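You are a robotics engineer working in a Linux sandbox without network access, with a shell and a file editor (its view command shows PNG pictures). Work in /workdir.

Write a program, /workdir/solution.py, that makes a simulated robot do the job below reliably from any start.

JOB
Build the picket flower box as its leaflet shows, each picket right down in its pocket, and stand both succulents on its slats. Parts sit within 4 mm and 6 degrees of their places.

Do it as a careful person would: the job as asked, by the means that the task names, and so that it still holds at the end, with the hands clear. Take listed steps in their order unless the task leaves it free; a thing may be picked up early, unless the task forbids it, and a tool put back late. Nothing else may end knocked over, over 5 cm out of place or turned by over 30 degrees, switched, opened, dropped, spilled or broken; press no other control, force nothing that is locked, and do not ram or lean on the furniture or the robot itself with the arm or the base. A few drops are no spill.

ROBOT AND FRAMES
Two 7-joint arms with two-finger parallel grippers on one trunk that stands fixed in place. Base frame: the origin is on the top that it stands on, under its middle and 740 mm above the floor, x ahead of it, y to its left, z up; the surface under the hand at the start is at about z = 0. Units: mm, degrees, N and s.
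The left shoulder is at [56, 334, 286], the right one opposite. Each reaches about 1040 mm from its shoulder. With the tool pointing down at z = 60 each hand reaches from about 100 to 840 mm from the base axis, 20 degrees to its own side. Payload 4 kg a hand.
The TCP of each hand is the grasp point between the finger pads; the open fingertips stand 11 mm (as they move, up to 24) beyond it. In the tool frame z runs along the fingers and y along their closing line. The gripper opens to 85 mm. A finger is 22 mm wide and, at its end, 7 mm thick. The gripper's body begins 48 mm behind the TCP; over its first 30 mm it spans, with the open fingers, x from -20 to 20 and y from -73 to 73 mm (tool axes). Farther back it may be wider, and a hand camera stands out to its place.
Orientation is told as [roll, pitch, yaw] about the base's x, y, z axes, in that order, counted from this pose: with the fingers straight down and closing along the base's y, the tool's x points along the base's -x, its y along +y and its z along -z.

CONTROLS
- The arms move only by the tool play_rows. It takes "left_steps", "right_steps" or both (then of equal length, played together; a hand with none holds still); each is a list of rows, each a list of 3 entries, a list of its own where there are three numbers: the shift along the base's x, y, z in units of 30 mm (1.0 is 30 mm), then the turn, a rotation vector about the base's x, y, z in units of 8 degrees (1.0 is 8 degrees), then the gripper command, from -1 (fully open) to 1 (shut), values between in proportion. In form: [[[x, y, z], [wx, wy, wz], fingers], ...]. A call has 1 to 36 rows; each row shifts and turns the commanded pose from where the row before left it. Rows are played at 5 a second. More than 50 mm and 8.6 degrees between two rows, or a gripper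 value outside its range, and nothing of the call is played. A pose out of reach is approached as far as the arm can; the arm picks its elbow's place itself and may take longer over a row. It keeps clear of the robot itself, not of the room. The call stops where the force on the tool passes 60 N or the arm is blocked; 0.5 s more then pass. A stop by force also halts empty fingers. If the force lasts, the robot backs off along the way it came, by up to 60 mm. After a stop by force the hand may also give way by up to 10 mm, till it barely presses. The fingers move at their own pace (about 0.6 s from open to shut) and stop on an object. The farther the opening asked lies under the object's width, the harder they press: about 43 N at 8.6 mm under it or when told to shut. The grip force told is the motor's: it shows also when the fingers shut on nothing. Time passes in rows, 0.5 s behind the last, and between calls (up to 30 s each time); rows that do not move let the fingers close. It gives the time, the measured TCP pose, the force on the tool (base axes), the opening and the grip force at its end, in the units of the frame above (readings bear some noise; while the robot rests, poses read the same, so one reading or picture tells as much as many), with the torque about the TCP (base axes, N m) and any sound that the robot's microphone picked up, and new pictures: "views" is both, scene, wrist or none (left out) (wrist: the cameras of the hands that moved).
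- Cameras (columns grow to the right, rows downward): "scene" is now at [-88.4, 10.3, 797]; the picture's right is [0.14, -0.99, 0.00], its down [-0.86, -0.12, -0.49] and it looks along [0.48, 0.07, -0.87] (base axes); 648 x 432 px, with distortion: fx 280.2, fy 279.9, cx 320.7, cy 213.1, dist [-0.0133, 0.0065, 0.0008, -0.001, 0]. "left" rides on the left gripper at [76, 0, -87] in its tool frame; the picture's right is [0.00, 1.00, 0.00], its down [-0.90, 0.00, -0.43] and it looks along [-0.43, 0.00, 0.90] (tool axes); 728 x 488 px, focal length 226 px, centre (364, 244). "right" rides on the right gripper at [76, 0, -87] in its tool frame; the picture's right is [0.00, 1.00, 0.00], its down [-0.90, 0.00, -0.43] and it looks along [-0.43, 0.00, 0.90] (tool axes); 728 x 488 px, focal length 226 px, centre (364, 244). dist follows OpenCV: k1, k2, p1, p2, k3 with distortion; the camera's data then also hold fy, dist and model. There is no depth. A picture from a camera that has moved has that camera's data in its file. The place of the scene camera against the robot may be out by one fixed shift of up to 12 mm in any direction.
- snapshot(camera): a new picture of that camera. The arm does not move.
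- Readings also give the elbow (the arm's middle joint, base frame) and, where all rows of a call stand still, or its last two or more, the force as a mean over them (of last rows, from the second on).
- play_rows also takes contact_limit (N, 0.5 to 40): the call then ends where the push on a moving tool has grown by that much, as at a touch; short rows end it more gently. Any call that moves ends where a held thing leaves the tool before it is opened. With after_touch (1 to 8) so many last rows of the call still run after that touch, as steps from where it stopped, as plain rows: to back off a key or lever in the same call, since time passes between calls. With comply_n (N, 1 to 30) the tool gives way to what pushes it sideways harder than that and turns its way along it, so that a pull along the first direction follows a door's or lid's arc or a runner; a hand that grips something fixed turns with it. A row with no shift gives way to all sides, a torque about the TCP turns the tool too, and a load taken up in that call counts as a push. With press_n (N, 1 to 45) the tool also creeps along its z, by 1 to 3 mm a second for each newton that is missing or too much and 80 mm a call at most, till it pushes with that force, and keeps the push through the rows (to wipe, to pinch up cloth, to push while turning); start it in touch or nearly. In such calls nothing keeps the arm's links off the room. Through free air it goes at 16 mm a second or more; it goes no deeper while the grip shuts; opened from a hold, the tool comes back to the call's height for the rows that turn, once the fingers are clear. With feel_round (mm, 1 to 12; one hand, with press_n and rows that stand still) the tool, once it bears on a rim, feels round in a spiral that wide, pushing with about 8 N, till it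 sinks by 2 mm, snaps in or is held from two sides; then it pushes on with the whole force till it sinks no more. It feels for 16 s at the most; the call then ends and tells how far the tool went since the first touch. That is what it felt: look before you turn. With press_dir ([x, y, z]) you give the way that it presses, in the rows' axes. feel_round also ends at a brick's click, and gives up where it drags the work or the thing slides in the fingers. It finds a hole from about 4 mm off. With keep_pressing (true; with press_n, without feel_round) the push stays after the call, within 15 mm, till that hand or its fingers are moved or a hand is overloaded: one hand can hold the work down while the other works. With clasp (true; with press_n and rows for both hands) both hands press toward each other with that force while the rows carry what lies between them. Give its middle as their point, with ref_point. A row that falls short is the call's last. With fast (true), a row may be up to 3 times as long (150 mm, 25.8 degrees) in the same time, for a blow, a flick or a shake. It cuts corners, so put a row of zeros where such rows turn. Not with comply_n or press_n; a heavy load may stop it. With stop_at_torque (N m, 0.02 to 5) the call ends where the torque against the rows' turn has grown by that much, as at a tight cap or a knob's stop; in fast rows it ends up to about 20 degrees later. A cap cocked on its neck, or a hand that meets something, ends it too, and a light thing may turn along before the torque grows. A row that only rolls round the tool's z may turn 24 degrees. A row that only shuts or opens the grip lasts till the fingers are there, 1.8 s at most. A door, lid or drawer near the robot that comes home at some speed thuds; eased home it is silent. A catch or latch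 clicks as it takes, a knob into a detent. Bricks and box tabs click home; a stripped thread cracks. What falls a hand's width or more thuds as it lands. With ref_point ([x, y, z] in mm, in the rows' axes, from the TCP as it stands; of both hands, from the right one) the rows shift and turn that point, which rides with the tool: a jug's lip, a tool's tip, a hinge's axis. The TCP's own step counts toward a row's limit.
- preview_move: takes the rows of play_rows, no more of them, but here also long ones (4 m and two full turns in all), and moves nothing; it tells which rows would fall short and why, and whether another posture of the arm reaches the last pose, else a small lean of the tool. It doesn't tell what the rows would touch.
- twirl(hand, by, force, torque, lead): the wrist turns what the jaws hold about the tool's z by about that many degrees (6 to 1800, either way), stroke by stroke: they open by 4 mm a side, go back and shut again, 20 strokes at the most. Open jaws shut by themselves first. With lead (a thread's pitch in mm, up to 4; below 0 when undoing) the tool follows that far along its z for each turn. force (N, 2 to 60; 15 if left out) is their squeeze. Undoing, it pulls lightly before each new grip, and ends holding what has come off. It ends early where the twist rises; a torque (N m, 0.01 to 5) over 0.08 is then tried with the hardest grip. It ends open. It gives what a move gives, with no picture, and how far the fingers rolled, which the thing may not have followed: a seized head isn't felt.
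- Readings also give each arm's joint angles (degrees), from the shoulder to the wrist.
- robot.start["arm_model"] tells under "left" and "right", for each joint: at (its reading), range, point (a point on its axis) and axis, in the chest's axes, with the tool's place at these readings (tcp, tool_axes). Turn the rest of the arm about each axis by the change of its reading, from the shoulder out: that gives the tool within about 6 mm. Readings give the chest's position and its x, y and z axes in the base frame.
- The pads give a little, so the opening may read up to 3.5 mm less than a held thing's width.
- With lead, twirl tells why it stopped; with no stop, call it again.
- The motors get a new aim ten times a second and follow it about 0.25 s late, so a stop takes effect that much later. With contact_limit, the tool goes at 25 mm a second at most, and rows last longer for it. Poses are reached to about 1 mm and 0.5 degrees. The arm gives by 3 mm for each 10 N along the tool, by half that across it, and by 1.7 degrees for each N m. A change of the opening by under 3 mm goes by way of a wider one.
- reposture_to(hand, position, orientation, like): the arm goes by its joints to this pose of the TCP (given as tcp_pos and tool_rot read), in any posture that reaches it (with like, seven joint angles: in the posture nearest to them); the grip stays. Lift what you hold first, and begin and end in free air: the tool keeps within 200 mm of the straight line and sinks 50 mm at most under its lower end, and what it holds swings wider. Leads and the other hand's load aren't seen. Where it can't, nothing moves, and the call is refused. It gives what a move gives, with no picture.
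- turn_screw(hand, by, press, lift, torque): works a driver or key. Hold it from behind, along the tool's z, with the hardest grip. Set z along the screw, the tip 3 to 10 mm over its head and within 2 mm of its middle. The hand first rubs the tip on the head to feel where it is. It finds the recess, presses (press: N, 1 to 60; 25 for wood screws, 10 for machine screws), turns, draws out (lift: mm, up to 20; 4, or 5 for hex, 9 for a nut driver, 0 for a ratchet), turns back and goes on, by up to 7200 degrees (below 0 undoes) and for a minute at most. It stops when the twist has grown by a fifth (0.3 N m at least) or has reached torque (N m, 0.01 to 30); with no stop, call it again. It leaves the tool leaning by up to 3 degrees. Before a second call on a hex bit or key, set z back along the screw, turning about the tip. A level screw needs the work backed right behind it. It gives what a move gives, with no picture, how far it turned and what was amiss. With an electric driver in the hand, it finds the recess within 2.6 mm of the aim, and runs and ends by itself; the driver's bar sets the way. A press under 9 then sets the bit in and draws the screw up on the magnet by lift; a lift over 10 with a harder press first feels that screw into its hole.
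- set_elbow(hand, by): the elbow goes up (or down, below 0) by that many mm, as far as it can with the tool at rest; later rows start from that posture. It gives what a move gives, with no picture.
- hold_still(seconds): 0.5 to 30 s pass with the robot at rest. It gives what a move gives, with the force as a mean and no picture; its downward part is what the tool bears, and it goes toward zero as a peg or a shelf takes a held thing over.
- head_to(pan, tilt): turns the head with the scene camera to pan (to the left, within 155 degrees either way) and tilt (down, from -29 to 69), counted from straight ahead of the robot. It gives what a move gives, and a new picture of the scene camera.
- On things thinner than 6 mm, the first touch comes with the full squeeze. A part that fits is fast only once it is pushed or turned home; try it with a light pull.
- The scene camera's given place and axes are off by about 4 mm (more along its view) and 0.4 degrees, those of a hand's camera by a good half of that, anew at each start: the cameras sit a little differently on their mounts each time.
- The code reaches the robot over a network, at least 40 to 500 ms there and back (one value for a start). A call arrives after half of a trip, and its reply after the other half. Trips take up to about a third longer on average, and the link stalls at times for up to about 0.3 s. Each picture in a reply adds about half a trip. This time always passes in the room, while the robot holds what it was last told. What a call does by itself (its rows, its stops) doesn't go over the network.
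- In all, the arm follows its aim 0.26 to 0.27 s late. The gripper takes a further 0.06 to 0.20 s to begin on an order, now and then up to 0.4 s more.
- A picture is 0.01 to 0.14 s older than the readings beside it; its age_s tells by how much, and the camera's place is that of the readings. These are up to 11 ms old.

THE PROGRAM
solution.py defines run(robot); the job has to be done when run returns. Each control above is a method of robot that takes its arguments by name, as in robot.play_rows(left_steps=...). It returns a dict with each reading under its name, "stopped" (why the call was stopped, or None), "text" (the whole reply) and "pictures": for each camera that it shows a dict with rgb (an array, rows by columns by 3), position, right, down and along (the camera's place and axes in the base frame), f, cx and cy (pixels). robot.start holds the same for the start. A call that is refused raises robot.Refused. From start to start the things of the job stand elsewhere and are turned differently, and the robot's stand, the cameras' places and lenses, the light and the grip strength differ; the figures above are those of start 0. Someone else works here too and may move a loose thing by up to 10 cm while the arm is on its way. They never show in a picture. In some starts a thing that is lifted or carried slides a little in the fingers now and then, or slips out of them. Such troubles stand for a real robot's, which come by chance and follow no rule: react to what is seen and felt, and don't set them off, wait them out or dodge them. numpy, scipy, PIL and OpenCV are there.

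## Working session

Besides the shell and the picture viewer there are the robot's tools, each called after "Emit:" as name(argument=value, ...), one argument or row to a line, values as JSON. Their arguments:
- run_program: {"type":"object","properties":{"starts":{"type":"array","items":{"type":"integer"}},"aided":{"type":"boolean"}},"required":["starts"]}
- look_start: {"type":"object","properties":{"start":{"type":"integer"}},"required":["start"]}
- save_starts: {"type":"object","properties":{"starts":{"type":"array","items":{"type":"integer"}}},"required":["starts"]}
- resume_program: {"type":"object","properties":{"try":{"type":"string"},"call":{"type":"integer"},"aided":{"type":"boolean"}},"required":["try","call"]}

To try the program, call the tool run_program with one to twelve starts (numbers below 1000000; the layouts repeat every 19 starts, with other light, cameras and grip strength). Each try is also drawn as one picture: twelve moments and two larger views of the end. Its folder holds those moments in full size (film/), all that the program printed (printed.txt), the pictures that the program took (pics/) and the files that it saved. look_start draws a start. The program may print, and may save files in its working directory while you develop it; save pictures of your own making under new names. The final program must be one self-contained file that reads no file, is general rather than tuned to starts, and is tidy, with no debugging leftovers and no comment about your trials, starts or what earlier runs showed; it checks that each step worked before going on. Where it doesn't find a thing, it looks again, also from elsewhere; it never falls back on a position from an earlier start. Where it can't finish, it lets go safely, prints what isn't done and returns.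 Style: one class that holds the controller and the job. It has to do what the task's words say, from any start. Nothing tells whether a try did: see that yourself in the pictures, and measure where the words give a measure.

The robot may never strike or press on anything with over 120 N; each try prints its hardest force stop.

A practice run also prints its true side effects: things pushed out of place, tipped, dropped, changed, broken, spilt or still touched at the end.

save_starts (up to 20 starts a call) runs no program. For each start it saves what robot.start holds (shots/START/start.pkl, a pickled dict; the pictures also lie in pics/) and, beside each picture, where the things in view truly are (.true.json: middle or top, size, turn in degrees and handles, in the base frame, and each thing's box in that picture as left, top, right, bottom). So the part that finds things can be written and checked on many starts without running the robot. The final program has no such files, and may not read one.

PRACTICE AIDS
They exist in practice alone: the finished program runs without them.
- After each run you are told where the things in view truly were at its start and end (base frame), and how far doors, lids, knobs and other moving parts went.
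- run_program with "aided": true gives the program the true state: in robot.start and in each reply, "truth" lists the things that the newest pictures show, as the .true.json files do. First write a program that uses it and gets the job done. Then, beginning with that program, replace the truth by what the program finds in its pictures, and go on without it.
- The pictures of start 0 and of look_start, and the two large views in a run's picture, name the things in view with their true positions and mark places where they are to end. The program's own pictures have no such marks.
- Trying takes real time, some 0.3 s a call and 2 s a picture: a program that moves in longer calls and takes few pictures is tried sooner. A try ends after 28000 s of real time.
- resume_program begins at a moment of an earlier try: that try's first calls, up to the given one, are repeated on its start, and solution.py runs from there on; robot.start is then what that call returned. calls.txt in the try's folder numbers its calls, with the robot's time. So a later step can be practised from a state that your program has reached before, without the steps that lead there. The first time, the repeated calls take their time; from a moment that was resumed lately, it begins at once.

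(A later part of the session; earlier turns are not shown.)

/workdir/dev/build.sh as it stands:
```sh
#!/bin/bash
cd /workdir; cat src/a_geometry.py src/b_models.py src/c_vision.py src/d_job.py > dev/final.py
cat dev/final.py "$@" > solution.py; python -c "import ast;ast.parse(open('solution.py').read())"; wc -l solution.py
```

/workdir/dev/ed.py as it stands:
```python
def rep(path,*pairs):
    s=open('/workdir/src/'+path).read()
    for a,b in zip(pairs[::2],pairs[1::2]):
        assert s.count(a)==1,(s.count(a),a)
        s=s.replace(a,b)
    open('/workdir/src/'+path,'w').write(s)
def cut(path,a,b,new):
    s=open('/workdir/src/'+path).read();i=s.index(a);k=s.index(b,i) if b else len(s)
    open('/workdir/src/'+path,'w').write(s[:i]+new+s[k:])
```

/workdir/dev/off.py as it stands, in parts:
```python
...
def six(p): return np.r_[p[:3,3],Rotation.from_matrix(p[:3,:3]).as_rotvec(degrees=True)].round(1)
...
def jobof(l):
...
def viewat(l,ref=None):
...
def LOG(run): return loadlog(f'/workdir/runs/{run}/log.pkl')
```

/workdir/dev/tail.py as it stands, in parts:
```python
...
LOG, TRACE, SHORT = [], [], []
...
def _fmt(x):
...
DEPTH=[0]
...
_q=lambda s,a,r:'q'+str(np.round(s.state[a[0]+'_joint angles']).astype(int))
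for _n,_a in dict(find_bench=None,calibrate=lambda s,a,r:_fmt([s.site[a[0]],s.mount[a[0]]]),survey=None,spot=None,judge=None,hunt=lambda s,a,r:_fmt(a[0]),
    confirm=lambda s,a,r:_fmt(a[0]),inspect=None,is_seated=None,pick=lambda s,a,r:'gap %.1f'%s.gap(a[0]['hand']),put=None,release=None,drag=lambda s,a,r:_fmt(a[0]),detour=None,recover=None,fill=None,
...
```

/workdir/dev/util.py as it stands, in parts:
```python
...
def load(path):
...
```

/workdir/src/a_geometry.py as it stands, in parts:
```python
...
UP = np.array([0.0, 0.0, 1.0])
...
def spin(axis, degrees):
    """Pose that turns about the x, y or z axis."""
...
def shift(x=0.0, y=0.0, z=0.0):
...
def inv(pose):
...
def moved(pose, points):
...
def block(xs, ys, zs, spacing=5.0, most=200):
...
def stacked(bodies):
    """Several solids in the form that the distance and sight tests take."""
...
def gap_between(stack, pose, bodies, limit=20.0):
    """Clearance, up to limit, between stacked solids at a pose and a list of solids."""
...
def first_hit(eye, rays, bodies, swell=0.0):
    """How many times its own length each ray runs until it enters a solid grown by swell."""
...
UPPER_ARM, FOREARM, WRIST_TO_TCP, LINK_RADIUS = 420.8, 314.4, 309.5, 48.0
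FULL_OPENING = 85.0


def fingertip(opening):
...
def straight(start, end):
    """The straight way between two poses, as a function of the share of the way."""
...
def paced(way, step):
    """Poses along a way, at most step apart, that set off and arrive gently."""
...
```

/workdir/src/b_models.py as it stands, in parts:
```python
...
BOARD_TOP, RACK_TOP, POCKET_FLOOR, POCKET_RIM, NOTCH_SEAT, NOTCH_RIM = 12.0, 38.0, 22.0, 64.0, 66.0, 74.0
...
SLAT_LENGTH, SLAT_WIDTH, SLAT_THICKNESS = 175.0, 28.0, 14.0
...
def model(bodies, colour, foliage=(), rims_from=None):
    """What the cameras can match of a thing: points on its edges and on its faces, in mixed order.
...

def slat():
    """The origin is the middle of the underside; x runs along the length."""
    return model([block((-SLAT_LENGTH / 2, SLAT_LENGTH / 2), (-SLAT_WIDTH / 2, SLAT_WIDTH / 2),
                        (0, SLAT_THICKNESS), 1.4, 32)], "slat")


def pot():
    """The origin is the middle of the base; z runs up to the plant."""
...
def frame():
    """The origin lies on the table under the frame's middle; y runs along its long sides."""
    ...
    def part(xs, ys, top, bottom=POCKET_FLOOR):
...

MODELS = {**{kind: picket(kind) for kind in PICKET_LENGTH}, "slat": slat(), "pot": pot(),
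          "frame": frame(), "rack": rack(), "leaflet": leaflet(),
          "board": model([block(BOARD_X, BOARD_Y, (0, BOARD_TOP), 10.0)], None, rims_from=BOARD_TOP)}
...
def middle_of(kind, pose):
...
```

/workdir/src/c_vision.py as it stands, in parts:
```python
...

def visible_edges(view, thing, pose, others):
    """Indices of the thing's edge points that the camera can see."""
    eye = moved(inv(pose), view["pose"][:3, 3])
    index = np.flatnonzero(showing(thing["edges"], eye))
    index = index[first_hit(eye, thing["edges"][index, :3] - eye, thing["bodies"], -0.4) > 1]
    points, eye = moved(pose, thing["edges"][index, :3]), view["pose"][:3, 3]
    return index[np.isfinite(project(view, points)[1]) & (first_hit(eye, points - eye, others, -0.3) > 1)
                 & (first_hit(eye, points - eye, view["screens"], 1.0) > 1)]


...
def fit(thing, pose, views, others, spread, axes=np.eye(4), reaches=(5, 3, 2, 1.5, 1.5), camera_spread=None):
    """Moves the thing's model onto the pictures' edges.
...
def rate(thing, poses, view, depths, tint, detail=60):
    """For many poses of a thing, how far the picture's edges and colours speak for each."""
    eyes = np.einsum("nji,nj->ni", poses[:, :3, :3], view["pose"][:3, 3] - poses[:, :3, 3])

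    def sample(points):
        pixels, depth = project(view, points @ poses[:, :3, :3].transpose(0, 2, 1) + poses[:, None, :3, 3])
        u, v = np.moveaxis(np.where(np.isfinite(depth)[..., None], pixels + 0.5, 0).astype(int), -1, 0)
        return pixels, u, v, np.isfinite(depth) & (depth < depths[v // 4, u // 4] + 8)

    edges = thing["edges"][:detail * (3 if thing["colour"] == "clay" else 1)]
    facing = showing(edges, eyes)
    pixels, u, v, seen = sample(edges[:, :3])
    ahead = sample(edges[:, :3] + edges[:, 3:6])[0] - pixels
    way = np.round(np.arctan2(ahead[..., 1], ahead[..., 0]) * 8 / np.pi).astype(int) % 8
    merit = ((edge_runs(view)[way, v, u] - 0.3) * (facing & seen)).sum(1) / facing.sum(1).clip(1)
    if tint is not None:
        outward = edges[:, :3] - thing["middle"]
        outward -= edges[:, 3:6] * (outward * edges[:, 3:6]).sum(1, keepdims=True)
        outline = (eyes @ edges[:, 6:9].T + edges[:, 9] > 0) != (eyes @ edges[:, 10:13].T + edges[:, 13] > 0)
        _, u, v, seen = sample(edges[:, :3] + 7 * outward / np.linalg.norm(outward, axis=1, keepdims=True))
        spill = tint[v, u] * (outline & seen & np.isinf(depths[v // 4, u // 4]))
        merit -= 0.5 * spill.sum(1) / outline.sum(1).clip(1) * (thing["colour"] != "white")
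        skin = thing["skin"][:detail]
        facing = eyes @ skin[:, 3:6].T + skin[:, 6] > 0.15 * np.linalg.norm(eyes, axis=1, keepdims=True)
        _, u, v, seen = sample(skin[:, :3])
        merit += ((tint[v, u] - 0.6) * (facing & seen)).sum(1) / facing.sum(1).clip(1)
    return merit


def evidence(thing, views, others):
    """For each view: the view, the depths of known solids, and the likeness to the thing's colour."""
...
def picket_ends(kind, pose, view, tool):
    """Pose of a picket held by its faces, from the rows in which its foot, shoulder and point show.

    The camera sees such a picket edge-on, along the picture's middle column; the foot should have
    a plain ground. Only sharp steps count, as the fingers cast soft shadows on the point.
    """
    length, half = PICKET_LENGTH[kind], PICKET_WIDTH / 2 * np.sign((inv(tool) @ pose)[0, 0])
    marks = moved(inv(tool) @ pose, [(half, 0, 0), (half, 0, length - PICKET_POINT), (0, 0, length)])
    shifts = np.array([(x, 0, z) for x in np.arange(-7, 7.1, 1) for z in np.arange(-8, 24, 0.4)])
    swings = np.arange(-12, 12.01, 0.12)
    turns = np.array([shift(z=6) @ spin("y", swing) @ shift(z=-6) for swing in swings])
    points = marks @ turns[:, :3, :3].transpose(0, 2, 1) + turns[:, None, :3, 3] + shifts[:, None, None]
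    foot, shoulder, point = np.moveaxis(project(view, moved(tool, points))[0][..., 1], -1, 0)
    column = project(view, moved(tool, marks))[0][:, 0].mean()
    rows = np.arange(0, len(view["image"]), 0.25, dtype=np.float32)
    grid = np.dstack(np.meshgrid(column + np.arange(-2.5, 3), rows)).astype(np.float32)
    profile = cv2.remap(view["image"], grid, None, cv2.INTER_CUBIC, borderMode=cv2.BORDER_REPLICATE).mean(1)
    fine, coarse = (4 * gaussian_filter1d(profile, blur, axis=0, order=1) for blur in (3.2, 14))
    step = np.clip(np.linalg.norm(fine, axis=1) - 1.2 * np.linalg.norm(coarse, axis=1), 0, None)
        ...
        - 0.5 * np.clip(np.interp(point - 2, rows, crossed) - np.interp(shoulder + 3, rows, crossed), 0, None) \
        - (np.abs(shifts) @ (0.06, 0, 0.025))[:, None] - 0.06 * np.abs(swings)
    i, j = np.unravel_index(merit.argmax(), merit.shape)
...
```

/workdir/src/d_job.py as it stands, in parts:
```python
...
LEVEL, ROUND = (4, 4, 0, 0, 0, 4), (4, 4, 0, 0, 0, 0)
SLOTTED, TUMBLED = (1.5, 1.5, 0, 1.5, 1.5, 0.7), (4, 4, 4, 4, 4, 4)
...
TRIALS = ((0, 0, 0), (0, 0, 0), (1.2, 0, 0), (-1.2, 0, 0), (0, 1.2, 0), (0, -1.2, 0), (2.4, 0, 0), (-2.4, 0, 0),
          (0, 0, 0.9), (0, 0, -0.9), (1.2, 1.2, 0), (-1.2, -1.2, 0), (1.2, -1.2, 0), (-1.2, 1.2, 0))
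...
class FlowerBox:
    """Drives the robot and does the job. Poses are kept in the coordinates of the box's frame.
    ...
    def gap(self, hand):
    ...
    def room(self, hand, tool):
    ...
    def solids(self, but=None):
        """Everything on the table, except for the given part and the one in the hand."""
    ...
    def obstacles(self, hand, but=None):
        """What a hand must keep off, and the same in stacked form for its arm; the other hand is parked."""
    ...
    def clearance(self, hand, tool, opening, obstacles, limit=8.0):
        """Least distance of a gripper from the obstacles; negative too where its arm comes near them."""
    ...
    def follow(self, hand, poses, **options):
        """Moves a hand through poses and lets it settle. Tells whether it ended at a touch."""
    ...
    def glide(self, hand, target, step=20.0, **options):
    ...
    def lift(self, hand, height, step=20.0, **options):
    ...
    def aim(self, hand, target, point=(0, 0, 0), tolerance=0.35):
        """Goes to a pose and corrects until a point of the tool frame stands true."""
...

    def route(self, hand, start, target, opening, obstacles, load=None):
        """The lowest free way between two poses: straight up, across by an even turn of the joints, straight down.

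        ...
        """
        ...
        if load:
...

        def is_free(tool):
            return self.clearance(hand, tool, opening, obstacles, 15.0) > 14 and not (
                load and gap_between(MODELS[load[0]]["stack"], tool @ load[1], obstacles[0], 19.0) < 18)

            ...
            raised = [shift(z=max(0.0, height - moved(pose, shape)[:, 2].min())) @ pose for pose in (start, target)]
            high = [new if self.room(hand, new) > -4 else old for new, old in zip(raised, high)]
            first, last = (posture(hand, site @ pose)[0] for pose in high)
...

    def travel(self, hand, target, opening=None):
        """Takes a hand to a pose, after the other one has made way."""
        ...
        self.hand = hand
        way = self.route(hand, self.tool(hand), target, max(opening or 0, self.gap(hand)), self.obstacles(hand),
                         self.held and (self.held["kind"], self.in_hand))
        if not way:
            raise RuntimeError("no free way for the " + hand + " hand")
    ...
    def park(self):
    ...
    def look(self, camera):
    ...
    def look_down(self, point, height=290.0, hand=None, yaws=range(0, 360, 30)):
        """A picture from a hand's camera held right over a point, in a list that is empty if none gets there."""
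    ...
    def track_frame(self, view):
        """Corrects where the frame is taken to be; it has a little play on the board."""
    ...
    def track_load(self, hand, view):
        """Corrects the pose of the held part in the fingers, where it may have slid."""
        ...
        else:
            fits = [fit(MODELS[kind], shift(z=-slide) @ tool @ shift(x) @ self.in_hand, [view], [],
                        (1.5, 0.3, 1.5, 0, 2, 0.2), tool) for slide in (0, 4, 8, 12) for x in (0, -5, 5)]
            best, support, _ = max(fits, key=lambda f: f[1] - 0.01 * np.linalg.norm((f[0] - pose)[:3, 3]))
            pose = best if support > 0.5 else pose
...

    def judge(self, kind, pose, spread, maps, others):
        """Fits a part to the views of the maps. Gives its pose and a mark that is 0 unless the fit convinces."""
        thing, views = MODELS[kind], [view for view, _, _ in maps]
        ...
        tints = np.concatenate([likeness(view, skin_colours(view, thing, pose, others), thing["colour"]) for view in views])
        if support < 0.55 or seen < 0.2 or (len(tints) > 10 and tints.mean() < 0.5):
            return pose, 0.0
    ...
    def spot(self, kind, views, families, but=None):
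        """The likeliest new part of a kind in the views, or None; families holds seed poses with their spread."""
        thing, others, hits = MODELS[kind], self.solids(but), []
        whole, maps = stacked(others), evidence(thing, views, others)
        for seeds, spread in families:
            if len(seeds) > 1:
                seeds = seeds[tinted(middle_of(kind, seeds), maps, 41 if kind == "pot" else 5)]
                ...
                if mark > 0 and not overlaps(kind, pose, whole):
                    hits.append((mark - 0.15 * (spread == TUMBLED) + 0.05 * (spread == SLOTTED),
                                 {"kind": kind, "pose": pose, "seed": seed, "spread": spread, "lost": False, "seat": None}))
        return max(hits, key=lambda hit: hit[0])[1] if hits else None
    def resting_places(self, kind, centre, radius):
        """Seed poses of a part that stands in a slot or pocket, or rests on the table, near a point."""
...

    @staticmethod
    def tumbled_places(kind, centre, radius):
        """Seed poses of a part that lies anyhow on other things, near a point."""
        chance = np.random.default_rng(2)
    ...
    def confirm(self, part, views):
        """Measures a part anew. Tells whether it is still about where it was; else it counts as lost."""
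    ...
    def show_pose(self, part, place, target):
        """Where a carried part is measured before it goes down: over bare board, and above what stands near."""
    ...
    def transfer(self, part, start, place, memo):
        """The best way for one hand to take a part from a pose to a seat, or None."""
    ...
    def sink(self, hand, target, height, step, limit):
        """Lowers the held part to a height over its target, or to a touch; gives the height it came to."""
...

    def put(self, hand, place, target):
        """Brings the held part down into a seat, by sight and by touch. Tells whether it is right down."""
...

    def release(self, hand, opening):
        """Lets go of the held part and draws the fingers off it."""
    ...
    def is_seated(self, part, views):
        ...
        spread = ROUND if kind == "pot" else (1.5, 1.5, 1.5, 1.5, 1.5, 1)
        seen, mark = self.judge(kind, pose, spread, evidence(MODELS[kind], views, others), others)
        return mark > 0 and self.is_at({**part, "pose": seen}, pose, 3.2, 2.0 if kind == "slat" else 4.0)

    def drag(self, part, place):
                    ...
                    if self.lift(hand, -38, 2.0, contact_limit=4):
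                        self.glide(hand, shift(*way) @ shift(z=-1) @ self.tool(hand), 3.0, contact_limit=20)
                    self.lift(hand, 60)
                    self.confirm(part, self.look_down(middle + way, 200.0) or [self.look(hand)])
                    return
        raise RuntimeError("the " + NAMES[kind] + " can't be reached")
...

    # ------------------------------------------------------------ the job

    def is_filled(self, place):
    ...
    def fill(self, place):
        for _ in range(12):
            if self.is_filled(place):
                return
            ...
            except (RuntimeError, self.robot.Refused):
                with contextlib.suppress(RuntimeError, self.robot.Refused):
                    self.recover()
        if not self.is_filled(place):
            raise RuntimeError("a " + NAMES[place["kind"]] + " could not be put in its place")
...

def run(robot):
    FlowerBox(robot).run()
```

```bash
cd /workdir && cat > /tmp/e.py <<'E'
exec(open('/workdir/dev/ed.py').read())
rep('a_geometry.py','FULL_OPENING = 85.0\n','FULL_OPENING = 85.0\nCAMERA = np.array([76.0, 0.0, -87.0])\n')
rep('b_models.py','''def slat():
    """The origin is the middle of the underside; x runs along the length."""
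    return model([block((-SLAT_LENGTH / 2, SLAT_LENGTH / 2), (-SLAT_WIDTH / 2, SLAT_WIDTH / 2),
                        (0, SLAT_THICKNESS), 1.4, 32)], "slat")''','''def slat(bevel=0.0):
    """The origin is the middle of the underside; x runs along the length. The bevels, if any, are left out."""
    return model([block((-SLAT_LENGTH / 2, SLAT_LENGTH / 2), (-SLAT_WIDTH / 2, SLAT_WIDTH / 2),
                        (bevel, SLAT_THICKNESS - bevel), 1.4, 32)], "slat")''',
 '''"slat": slat(), "pot": pot(),''','''"slat": slat(), "slat core": slat(1.3), "pot": pot(),''')
rep('c_vision.py','''def visible_edges(''','''def on_outline(edges, eyes):
    """Which edge points lie on the outline, for eyes in the thing's frame."""
    return (eyes @ edges[:, 6:9].T + edges[:, 9] > 0) != (eyes @ edges[:, 10:13].T + edges[:, 13] > 0)


def visible_edges(''',
'''        outline = (eyes @ edges[:, 6:9].T + edges[:, 9] > 0) != (eyes @ edges[:, 10:13].T + edges[:, 13] > 0)
''','''        outline = on_outline(edges, eyes)
''',
'''        - (np.abs(shifts) @ (0.06, 0, 0.025))[:, None] - 0.06''','''        - (np.abs(shifts) @ (0.06, 0, 0.025) + 0.15 * np.clip(-1.5 - shifts[:, 2], 0, None))[:, None] - 0.06''')
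rep('d_job.py',
'''    def route(self, hand, start, target, opening, obstacles, load=None):''','''    def route(self, hand, start, target, opening, obstacles, load=None, margin=14.0):''',
'''            return self.clearance(hand, tool, opening, obstacles, 15.0) > 14 and not (
                load and gap_between(MODELS[load[0]]["stack"], tool @ load[1], obstacles[0], 19.0) < 18)''',
'''            return self.clearance(hand, tool, opening, obstacles, margin + 1) > margin and not (
                load and gap_between(MODELS[load[0]]["stack"], tool @ load[1], obstacles[0], margin + 5) < margin + 4)''',
'''new if self.room(hand, new) > -4 else old''','''new if self.room(hand, new) > margin / 2 - 11 else old''',
'''        way = self.route(hand, self.tool(hand), target, max(opening or 0, self.gap(hand)), self.obstacles(hand),
                         self.held and (self.held["kind"], self.in_hand))
''','''        trip = (hand, self.tool(hand), target, max(opening or 0, self.gap(hand)), self.obstacles(hand),
                self.held and (self.held["kind"], self.in_hand))
        way = self.route(*trip) or self.route(*trip, margin=6.0)
''',
'''            fits = [fit(MODELS[kind], shift(z=-slide) @ tool @ shift(x) @ self.in_hand, [view], [],
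                        (1.5, 0.3, 1.5, 0, 2, 0.2), tool) for slide in (0, 4, 8, 12) for x in (0, -5, 5)]
''','''            thing = MODELS["slat core" if kind == "slat" else kind]
            if kind == "slat":
                thing = {**thing, "edges": thing["edges"][on_outline(thing["edges"], moved(inv(self.in_hand), CAMERA))]}
            fits = [fit(thing, shift(z=-slide) @ tool @ shift(x) @ self.in_hand, [view], [],
                        (1.5, 0.3, 1.5, 0, 2, 0.2), tool) for slide in (0, 4, 8, 12) for x in (0, -5, 5)]
''',
'''    def judge(self, kind, pose, spread, maps, others):
        """Fits a part to the views of the maps. Gives its pose and a mark that is 0 unless the fit convinces."""''',
'''    @staticmethod
    def judge(kind, pose, spread, maps, others, least=0.55):
        """Fits a part to the views of the maps. Gives its pose and a mark that is 0 unless the fit convinces."""''',
'''        if support < 0.55 or seen < 0.2 or''','''        if support < least or seen < 0.2 or''',
'''        whole, maps = stacked(others), evidence(thing, views, others)
''','''        whole, maps = stacked(others), evidence(thing, views, others)
        props = [body for body in others if body["high"][2] > BOARD_TOP]
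''',
'''                    hits.append((mark - 0.15 * (spread == TUMBLED) + 0.05 * (spread == SLOTTED),
''','''                    if spread == TUMBLED:
                        mark -= 0.2 if gap_between(thing["stack"], pose, props) < 4 else 0.5
                    hits.append((mark + 0.05 * (spread == SLOTTED),
''',
'''        seen, mark = self.judge(kind, pose, spread, evidence(MODELS[kind], views, others), others)
''','''        seen, mark = self.judge(kind, pose, spread, evidence(MODELS[kind], views, others), others,
                                0.77 if kind == "slat" else 0.62)
''',
'''                        self.glide(hand, shift(*way) @ shift(z=-1) @ self.tool(hand), 3.0, contact_limit=20)
                    self.lift(hand, 60)
                    self.confirm(part, self.look_down(middle + way, 200.0) or [self.look(hand)])
                    return''','''                        self.follow(hand, [self.tool(hand)] * 8 + paced(straight(self.tool(hand), shift(*way) @ self.tool(hand)), 3.0),
                                    press_n=8, press_dir=[0, 0, -1])
                    part.update(pose=shift(*way) @ pose, lost=True)
                    self.lift(hand, 60)
                    return''',
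'''        for _ in range(12):
            if self.is_filled''','''        for _ in range(16):
            if self.is_filled''',
'''        with contextlib.suppress(RuntimeError, self.robot.Refused):
            self.park()
        for place''','''        for step in (self.let_go, self.park):
            with contextlib.suppress(RuntimeError, self.robot.Refused):
                step()
        for place''',
'''    # ------------------------------------------------------------ the job
''','''    def let_go(self):
        """Lowers a part for which no place was found on to what lies under it."""
        if self.held:
            self.lift(self.hand, -self.tool(self.hand)[2, 3], 5.0, contact_limit=4)
            self.release(self.hand, self.gap(self.hand) + 10)

    # ------------------------------------------------------------ the job
''')
cut('d_job.py','    def put(self','    def release(','''    def measure(self, hand, show, with_frame=True):
        """Carries the held part to a pose and looks how it sits in the fingers."""
        self.travel(hand, show @ inv(self.in_hand))
        view = self.look(hand)
        self.track_load(hand, view)
        if with_frame:
            self.track_frame(view)

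    def can_hold(self, hand, pose):
        """Whether the hand can bring the held part to a pose."""
        tool = pose @ inv(self.in_hand)
        return self.room(hand, tool) > -4 and self.clearance(hand, tool, self.gap(hand), self.obstacles(hand)) >= 0

    def put(self, hand, place, target):
        """Brings the held part down into a seat, by sight and by touch. Tells whether it is right down."""
        show = self.show_pose(self.held, place, target)
        step = self.set_down if not place["depth"] else self.lay_in if place["kind"] == "slat" else self.slot_in
        for attempt, (x, y, yaw) in enumerate(TRIALS if place["depth"] else TRIALS[:2]):
            if step == self.lay_in:
                show = self.plain_ground(hand, self.show_pose(self.held, place, target))
            self.measure(hand, show, attempt or step != self.slot_in)
            if not self.can_hold(hand, target):
                return False
            if step(hand, place, target @ shift(x, y) @ spin("z", yaw), attempt):
                return True
        return False

    def set_down(self, hand, place, target, attempt):
        """Lowers the held part on to a level surface."""
        self.aim(hand, shift(z=10) @ target @ inv(self.in_hand), self.in_hand[:3, 3], 0.7)
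        return -8 < self.sink(hand, target, -9, 1.2, 4) < 5 + 3 * attempt

    def slot_in(self, hand, place, target, attempt):
        """Lowers the held picket into a slot or pocket, keeping off the pocket's high inner wall at first."""
        depth, point = place["depth"], self.in_hand[:3, 3]
        away = np.sign(place["aside"]) * (depth == POCKET_RIM - POCKET_FLOOR)
        tool = shift(*-away * (0.7 if attempt else 0.2)) @ target @ inv(self.in_hand)
        self.aim(hand, shift(*1.5 * away + (self.tool(hand) - tool)[2, 3] * UP) @ tool, point, 1.0)
        if self.sink(hand, target, depth + 13, 5.0, 5) > depth + 16:
            return False
        self.aim(hand, shift(*1.7 * away + (depth + 13) * UP) @ tool, point, 0.7)
        if self.sink(hand, target, depth + 5, 3.0, 4) > depth + 8:
            return False
        self.aim(hand, shift(z=depth + 4) @ tool, point)
        if self.sink(hand, target, depth - 6, 1.2, 5) > depth - 4:
            return False
        self.sink(hand, target, 5, 5.0, 12)
        return -8 < self.sink(hand, target, -9, 1.2, 4) < 12

    def plain_ground(self, hand, show):
        """The pose nearest to the given one at which the camera sees an end of the held slat against a plain ground."""
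        eye = moved(inv(self.in_hand), CAMERA)
        end = np.sign(self.in_hand[0, 0]) * SLAT_LENGTH / 2
        sight = moved(self.in_hand, (end, 0, SLAT_THICKNESS)) - CAMERA
        marks = [(x + (end if sight[0] < 0.35 * sight[2] else -end), y, 7) for x in (-12, 0, 12) for y in (-6, 6)]
        for offset in (0, 15, -15, 30, -30, 45, -45, 60, -60):
            pose = show @ shift(offset)
            rays = moved(pose, marks) - moved(pose, eye)
            if np.ptp(rays[:, 2] * first_hit(moved(pose, eye), rays, self.solids())) < 1 and self.can_hold(hand, pose) \\
                    and gap_between(MODELS["slat"]["stack"], pose, self.solids()) > 15:
                return pose
        return show

    def lay_in(self, hand, place, target, attempt):
        """Lays the held slat into its notches; a press on the rims beside them first levels it and tells its height."""
        rims = shift(6 * np.sign(target[0, 3]), 0, place["depth"]) @ target
        self.aim(hand, shift(z=12) @ rims @ inv(self.in_hand), tolerance=1.5)
        if abs(self.sink(hand, rims, -8, 1.5, 10)) > 7:
            return False
        tool = self.tool(hand)
        pose, pads = tool @ self.in_hand, shift(*moved(inv(self.in_hand), (0, 0, 12)))
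        pose = pose @ pads @ spin("y", np.degrees(np.arcsin(pose[2, 0]))) @ inv(pads)
        self.in_hand = inv(tool) @ shift(z=rims[2, 3] - pose[2, 3]) @ pose
        self.lift(hand, 4, 5.0)
        self.aim(hand, shift(z=place["depth"] + 3) @ target @ inv(self.in_hand), self.in_hand[:3, 3])
        return abs(self.sink(hand, target, -5, 1.2, 6)) < 2

''')
E
python /tmp/e.py && sed -i 's/spot=None,judge=None,/spot=None,plain_ground=None,lay_in=lambda s,a,r:_fmt(s.in_hand),/' dev/tail.py && python - <<'E'
s=open('/workdir/dev/tail.py').read()
s=s.replace("def run(robot):","""_judge=FlowerBox.judge
def judge(kind,pose,spread,maps,others,least=0.55):
    r=_judge(kind,pose,spread,maps,others,least)
    if r[1]>0 or least>0.55: TRACE.append('  '*DEPTH[0]+'judge(%s %s) %s %.2f'%(kind,[m[0].get('n') for m in maps],_fmt(r[0]),r[1]))
    return r
FlowerBox.judge=staticmethod(judge)
def run(robot):""",1)
open('/workdir/dev/tail.py','w').write(s)
E
cat > /tmp/a.py <<'E'
exec(open('/workdir/dev/off.py').read())
# in-hand fits with the new slat outline, supports of seated parts, hunt for the sunken slat
for run in ('008_start0','008_start1','008_start3'):
  L=LOG(run);su=[]
  for i,l in enumerate(L):
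    if l['job']['held'] and l['job']['held']['kind']=='slat' and (run!='008_start0' or i in (11,12,14,20,27)):
        j=jobof(l);v=j.look(l['cam']);tool=j.tool(l['cam']);k='slat';site=j.site[l['cam']]
        before=j.in_hand.copy();j.track_load(l['cam'],v)
        c=[np.array(t['centre']) for t in l['truth'] if t['name']=='pot slat']
        m=middle_of(k,site@tool@before);t=min(c,key=lambda t:np.linalg.norm(t-m))
        print(run[-1],i,six(j.in_hand),'err before',m-t,'after',middle_of(k,site@tool@j.in_hand)-t, six(j.plain_ground(l['cam'],tool@before))[:3])
  l=L[-2];j=jobof(l);v=j.look(l['cam']);j.track_frame(v)
  for p in j.parts:
    su.append('%s %.2f'%(p['kind'],fit(MODELS[p['kind']],p['seat']['pose'],[v],j.solids(p),ROUND if p['kind']=='pot' else (1.5,1.5,1.5,1.5,1.5,1),reaches=(4,3,2,1.5))[1]))
  print(su)
L=LOG('008_start2');j=jobof(L[42]);vs=[viewat(L[i]) for i in (40,41,42)];part=[p for p in j.parts if p['kind']=='slat' and p['pose'][0,3]<0][0]
c=middle_of('slat',part['pose']);f=j.spot('slat',vs,j.resting_places('slat',c[:2],200)+j.tumbled_places('slat',c,140),part)
print(six(f['pose']),middle_of('slat',f['pose']),f['spread']);part.update(f)
m=j.transfer(part,part['pose'],j.seats[1],{});print(m and (m['hand'],six(m['grip']),m['opening'],m['cost']))
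E
python /tmp/a.py
```

```text
0 11 [  2.4   0.5  28.8 179.    0.1 -19.3] err before [-0.5  1.6 -0.5] after [-1.   1.5 -0.5] [23.  29.  98.5]
0 12 [  2.5   0.4  28.7 179.    0.1 -18.8] err before [-0.7  1.5  0.2] after [-0.7  1.2  0.1] [23.  30.8 98.2]
0 14 [   1.4    0.8   29.9 -179.     0.    18.9] err before [-0.2  0.1 -1.4] after [-0.3  2.4 -0.8] [22.5 30.3 97.6]
0 20 [   3.7    0.6   31.  -179.1    0.3   18.2] err before [-0.8  0.2 -3.4] after [-0.8  0.5 -2.7] [22.9 30.6 97.6]
0 27 [-36.9   0.4  36.1 179.1   0.3 -18.1] err before [-0.7  1.2  0.4] after [-1.1  0.8  0.4] [-23.1  14.5  98.4]
['green 0.79', 'green 0.91', 'pine 0.90', 'pine 0.78', 'pine 0.79', 'pine 0.85', 'white 0.91', 'white 0.84', 'white 0.96', 'white 0.89', 'slat 0.97', 'slat 0.83', 'pot 0.95', 'pot 0.89']
1 11 [   0.3   -0.2   26.9 -180.     0.1   -1.2] err before [-0.6 -1.6  0.4] after [-0.8 -1.3  0.2] [22.  45.2 99.4]
1 12 [   0.3   -0.2   27.  -180.    -0.    -1.3] err before [-0.7 -0.5 -0.6] after [-0.7 -0.4  0.1] [23.  44.6 98.5]
1 24 [  1.5   0.3  26.2 180.    0.1  -0.7] err before [ 0.2  0.7 -0.9] after [-0.1 -0.7 -0.6] [-22.9 -45.3  96.3]
['green 0.95', 'green 0.91', 'pine 0.94', 'pine 0.91', 'pine 0.95', 'pine 0.87', 'white 0.90', 'white 0.91', 'white 0.95', 'white 0.93', 'slat 0.99', 'slat 0.94', 'pot 1.00', 'pot 0.97']
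3 11 [  1.2  -0.3  34.5 180.   -0.    1.1] err before [ 0.4  1.  -0.3] after [ 0.1  2.  -8.2] [23.6 44.6 98.5]
3 12 [   0.6    1.    25.8 -180.    -0.3    0.6] err before [ 0.7  0.1 -0.1] after [1.1 0.6 0.5] [24.3 43.8 99.1]
3 15 [  2.4   0.5  27.5 179.3   0.1 -16.2] err before [ 0.4  1.  -0.2] after [-0.   0.4 -0.1] [-22.7  31.   97.8]
3 16 [  2.6   0.7  27.5 179.2   0.1 -16.7] err before [-0.2  0.7  0.9] after [-0.5  0.4  0.3] [-23.1  30.7  97.9]
['green 0.99', 'green 0.91', 'pine 0.93', 'pine 0.84', 'pine 0.95', 'pine 0.84', 'white 0.93', 'white 0.86', 'white 0.92', 'white 0.95', 'slat 0.96', 'slat 0.89', 'pot 1.00', 'pot 1.00']
[-22.1 -14.1  49.1 -13.6  12.8  88.5] [-22.2 -12.1  55.8] (4, 4, 4, 4, 4, 4)
('right', array([-57.3,   0. ,  28.8,   0. , 156. ,   0. ]), 37.0, np.float64(170.40579661866875))
```

```bash
cd /workdir && cat > /tmp/e.py <<'E'
exec(open('/workdir/dev/ed.py').read())
rep('d_job.py','''        self.aim(hand, shift(z=12) @ rims @ inv(self.in_hand), tolerance=1.5)
        if abs(self.sink(hand, rims, -8, 1.5, 10)) > 7:
            return False
''','''        self.aim(hand, shift(z=14) @ rims @ inv(self.in_hand), tolerance=1.5)
        surprise = abs(self.sink(hand, rims, -13, 1.5, 10))
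        if surprise > 11:
            return False
''','''        self.lift(hand, 4, 5.0)
''','''        self.lift(hand, 4, 5.0)
        if surprise > 3.5 and attempt % 2 == 0:
            return False
''')
E
python /tmp/e.py && dev/build.sh dev/tail.py
```

```text
1648 solution.py
```

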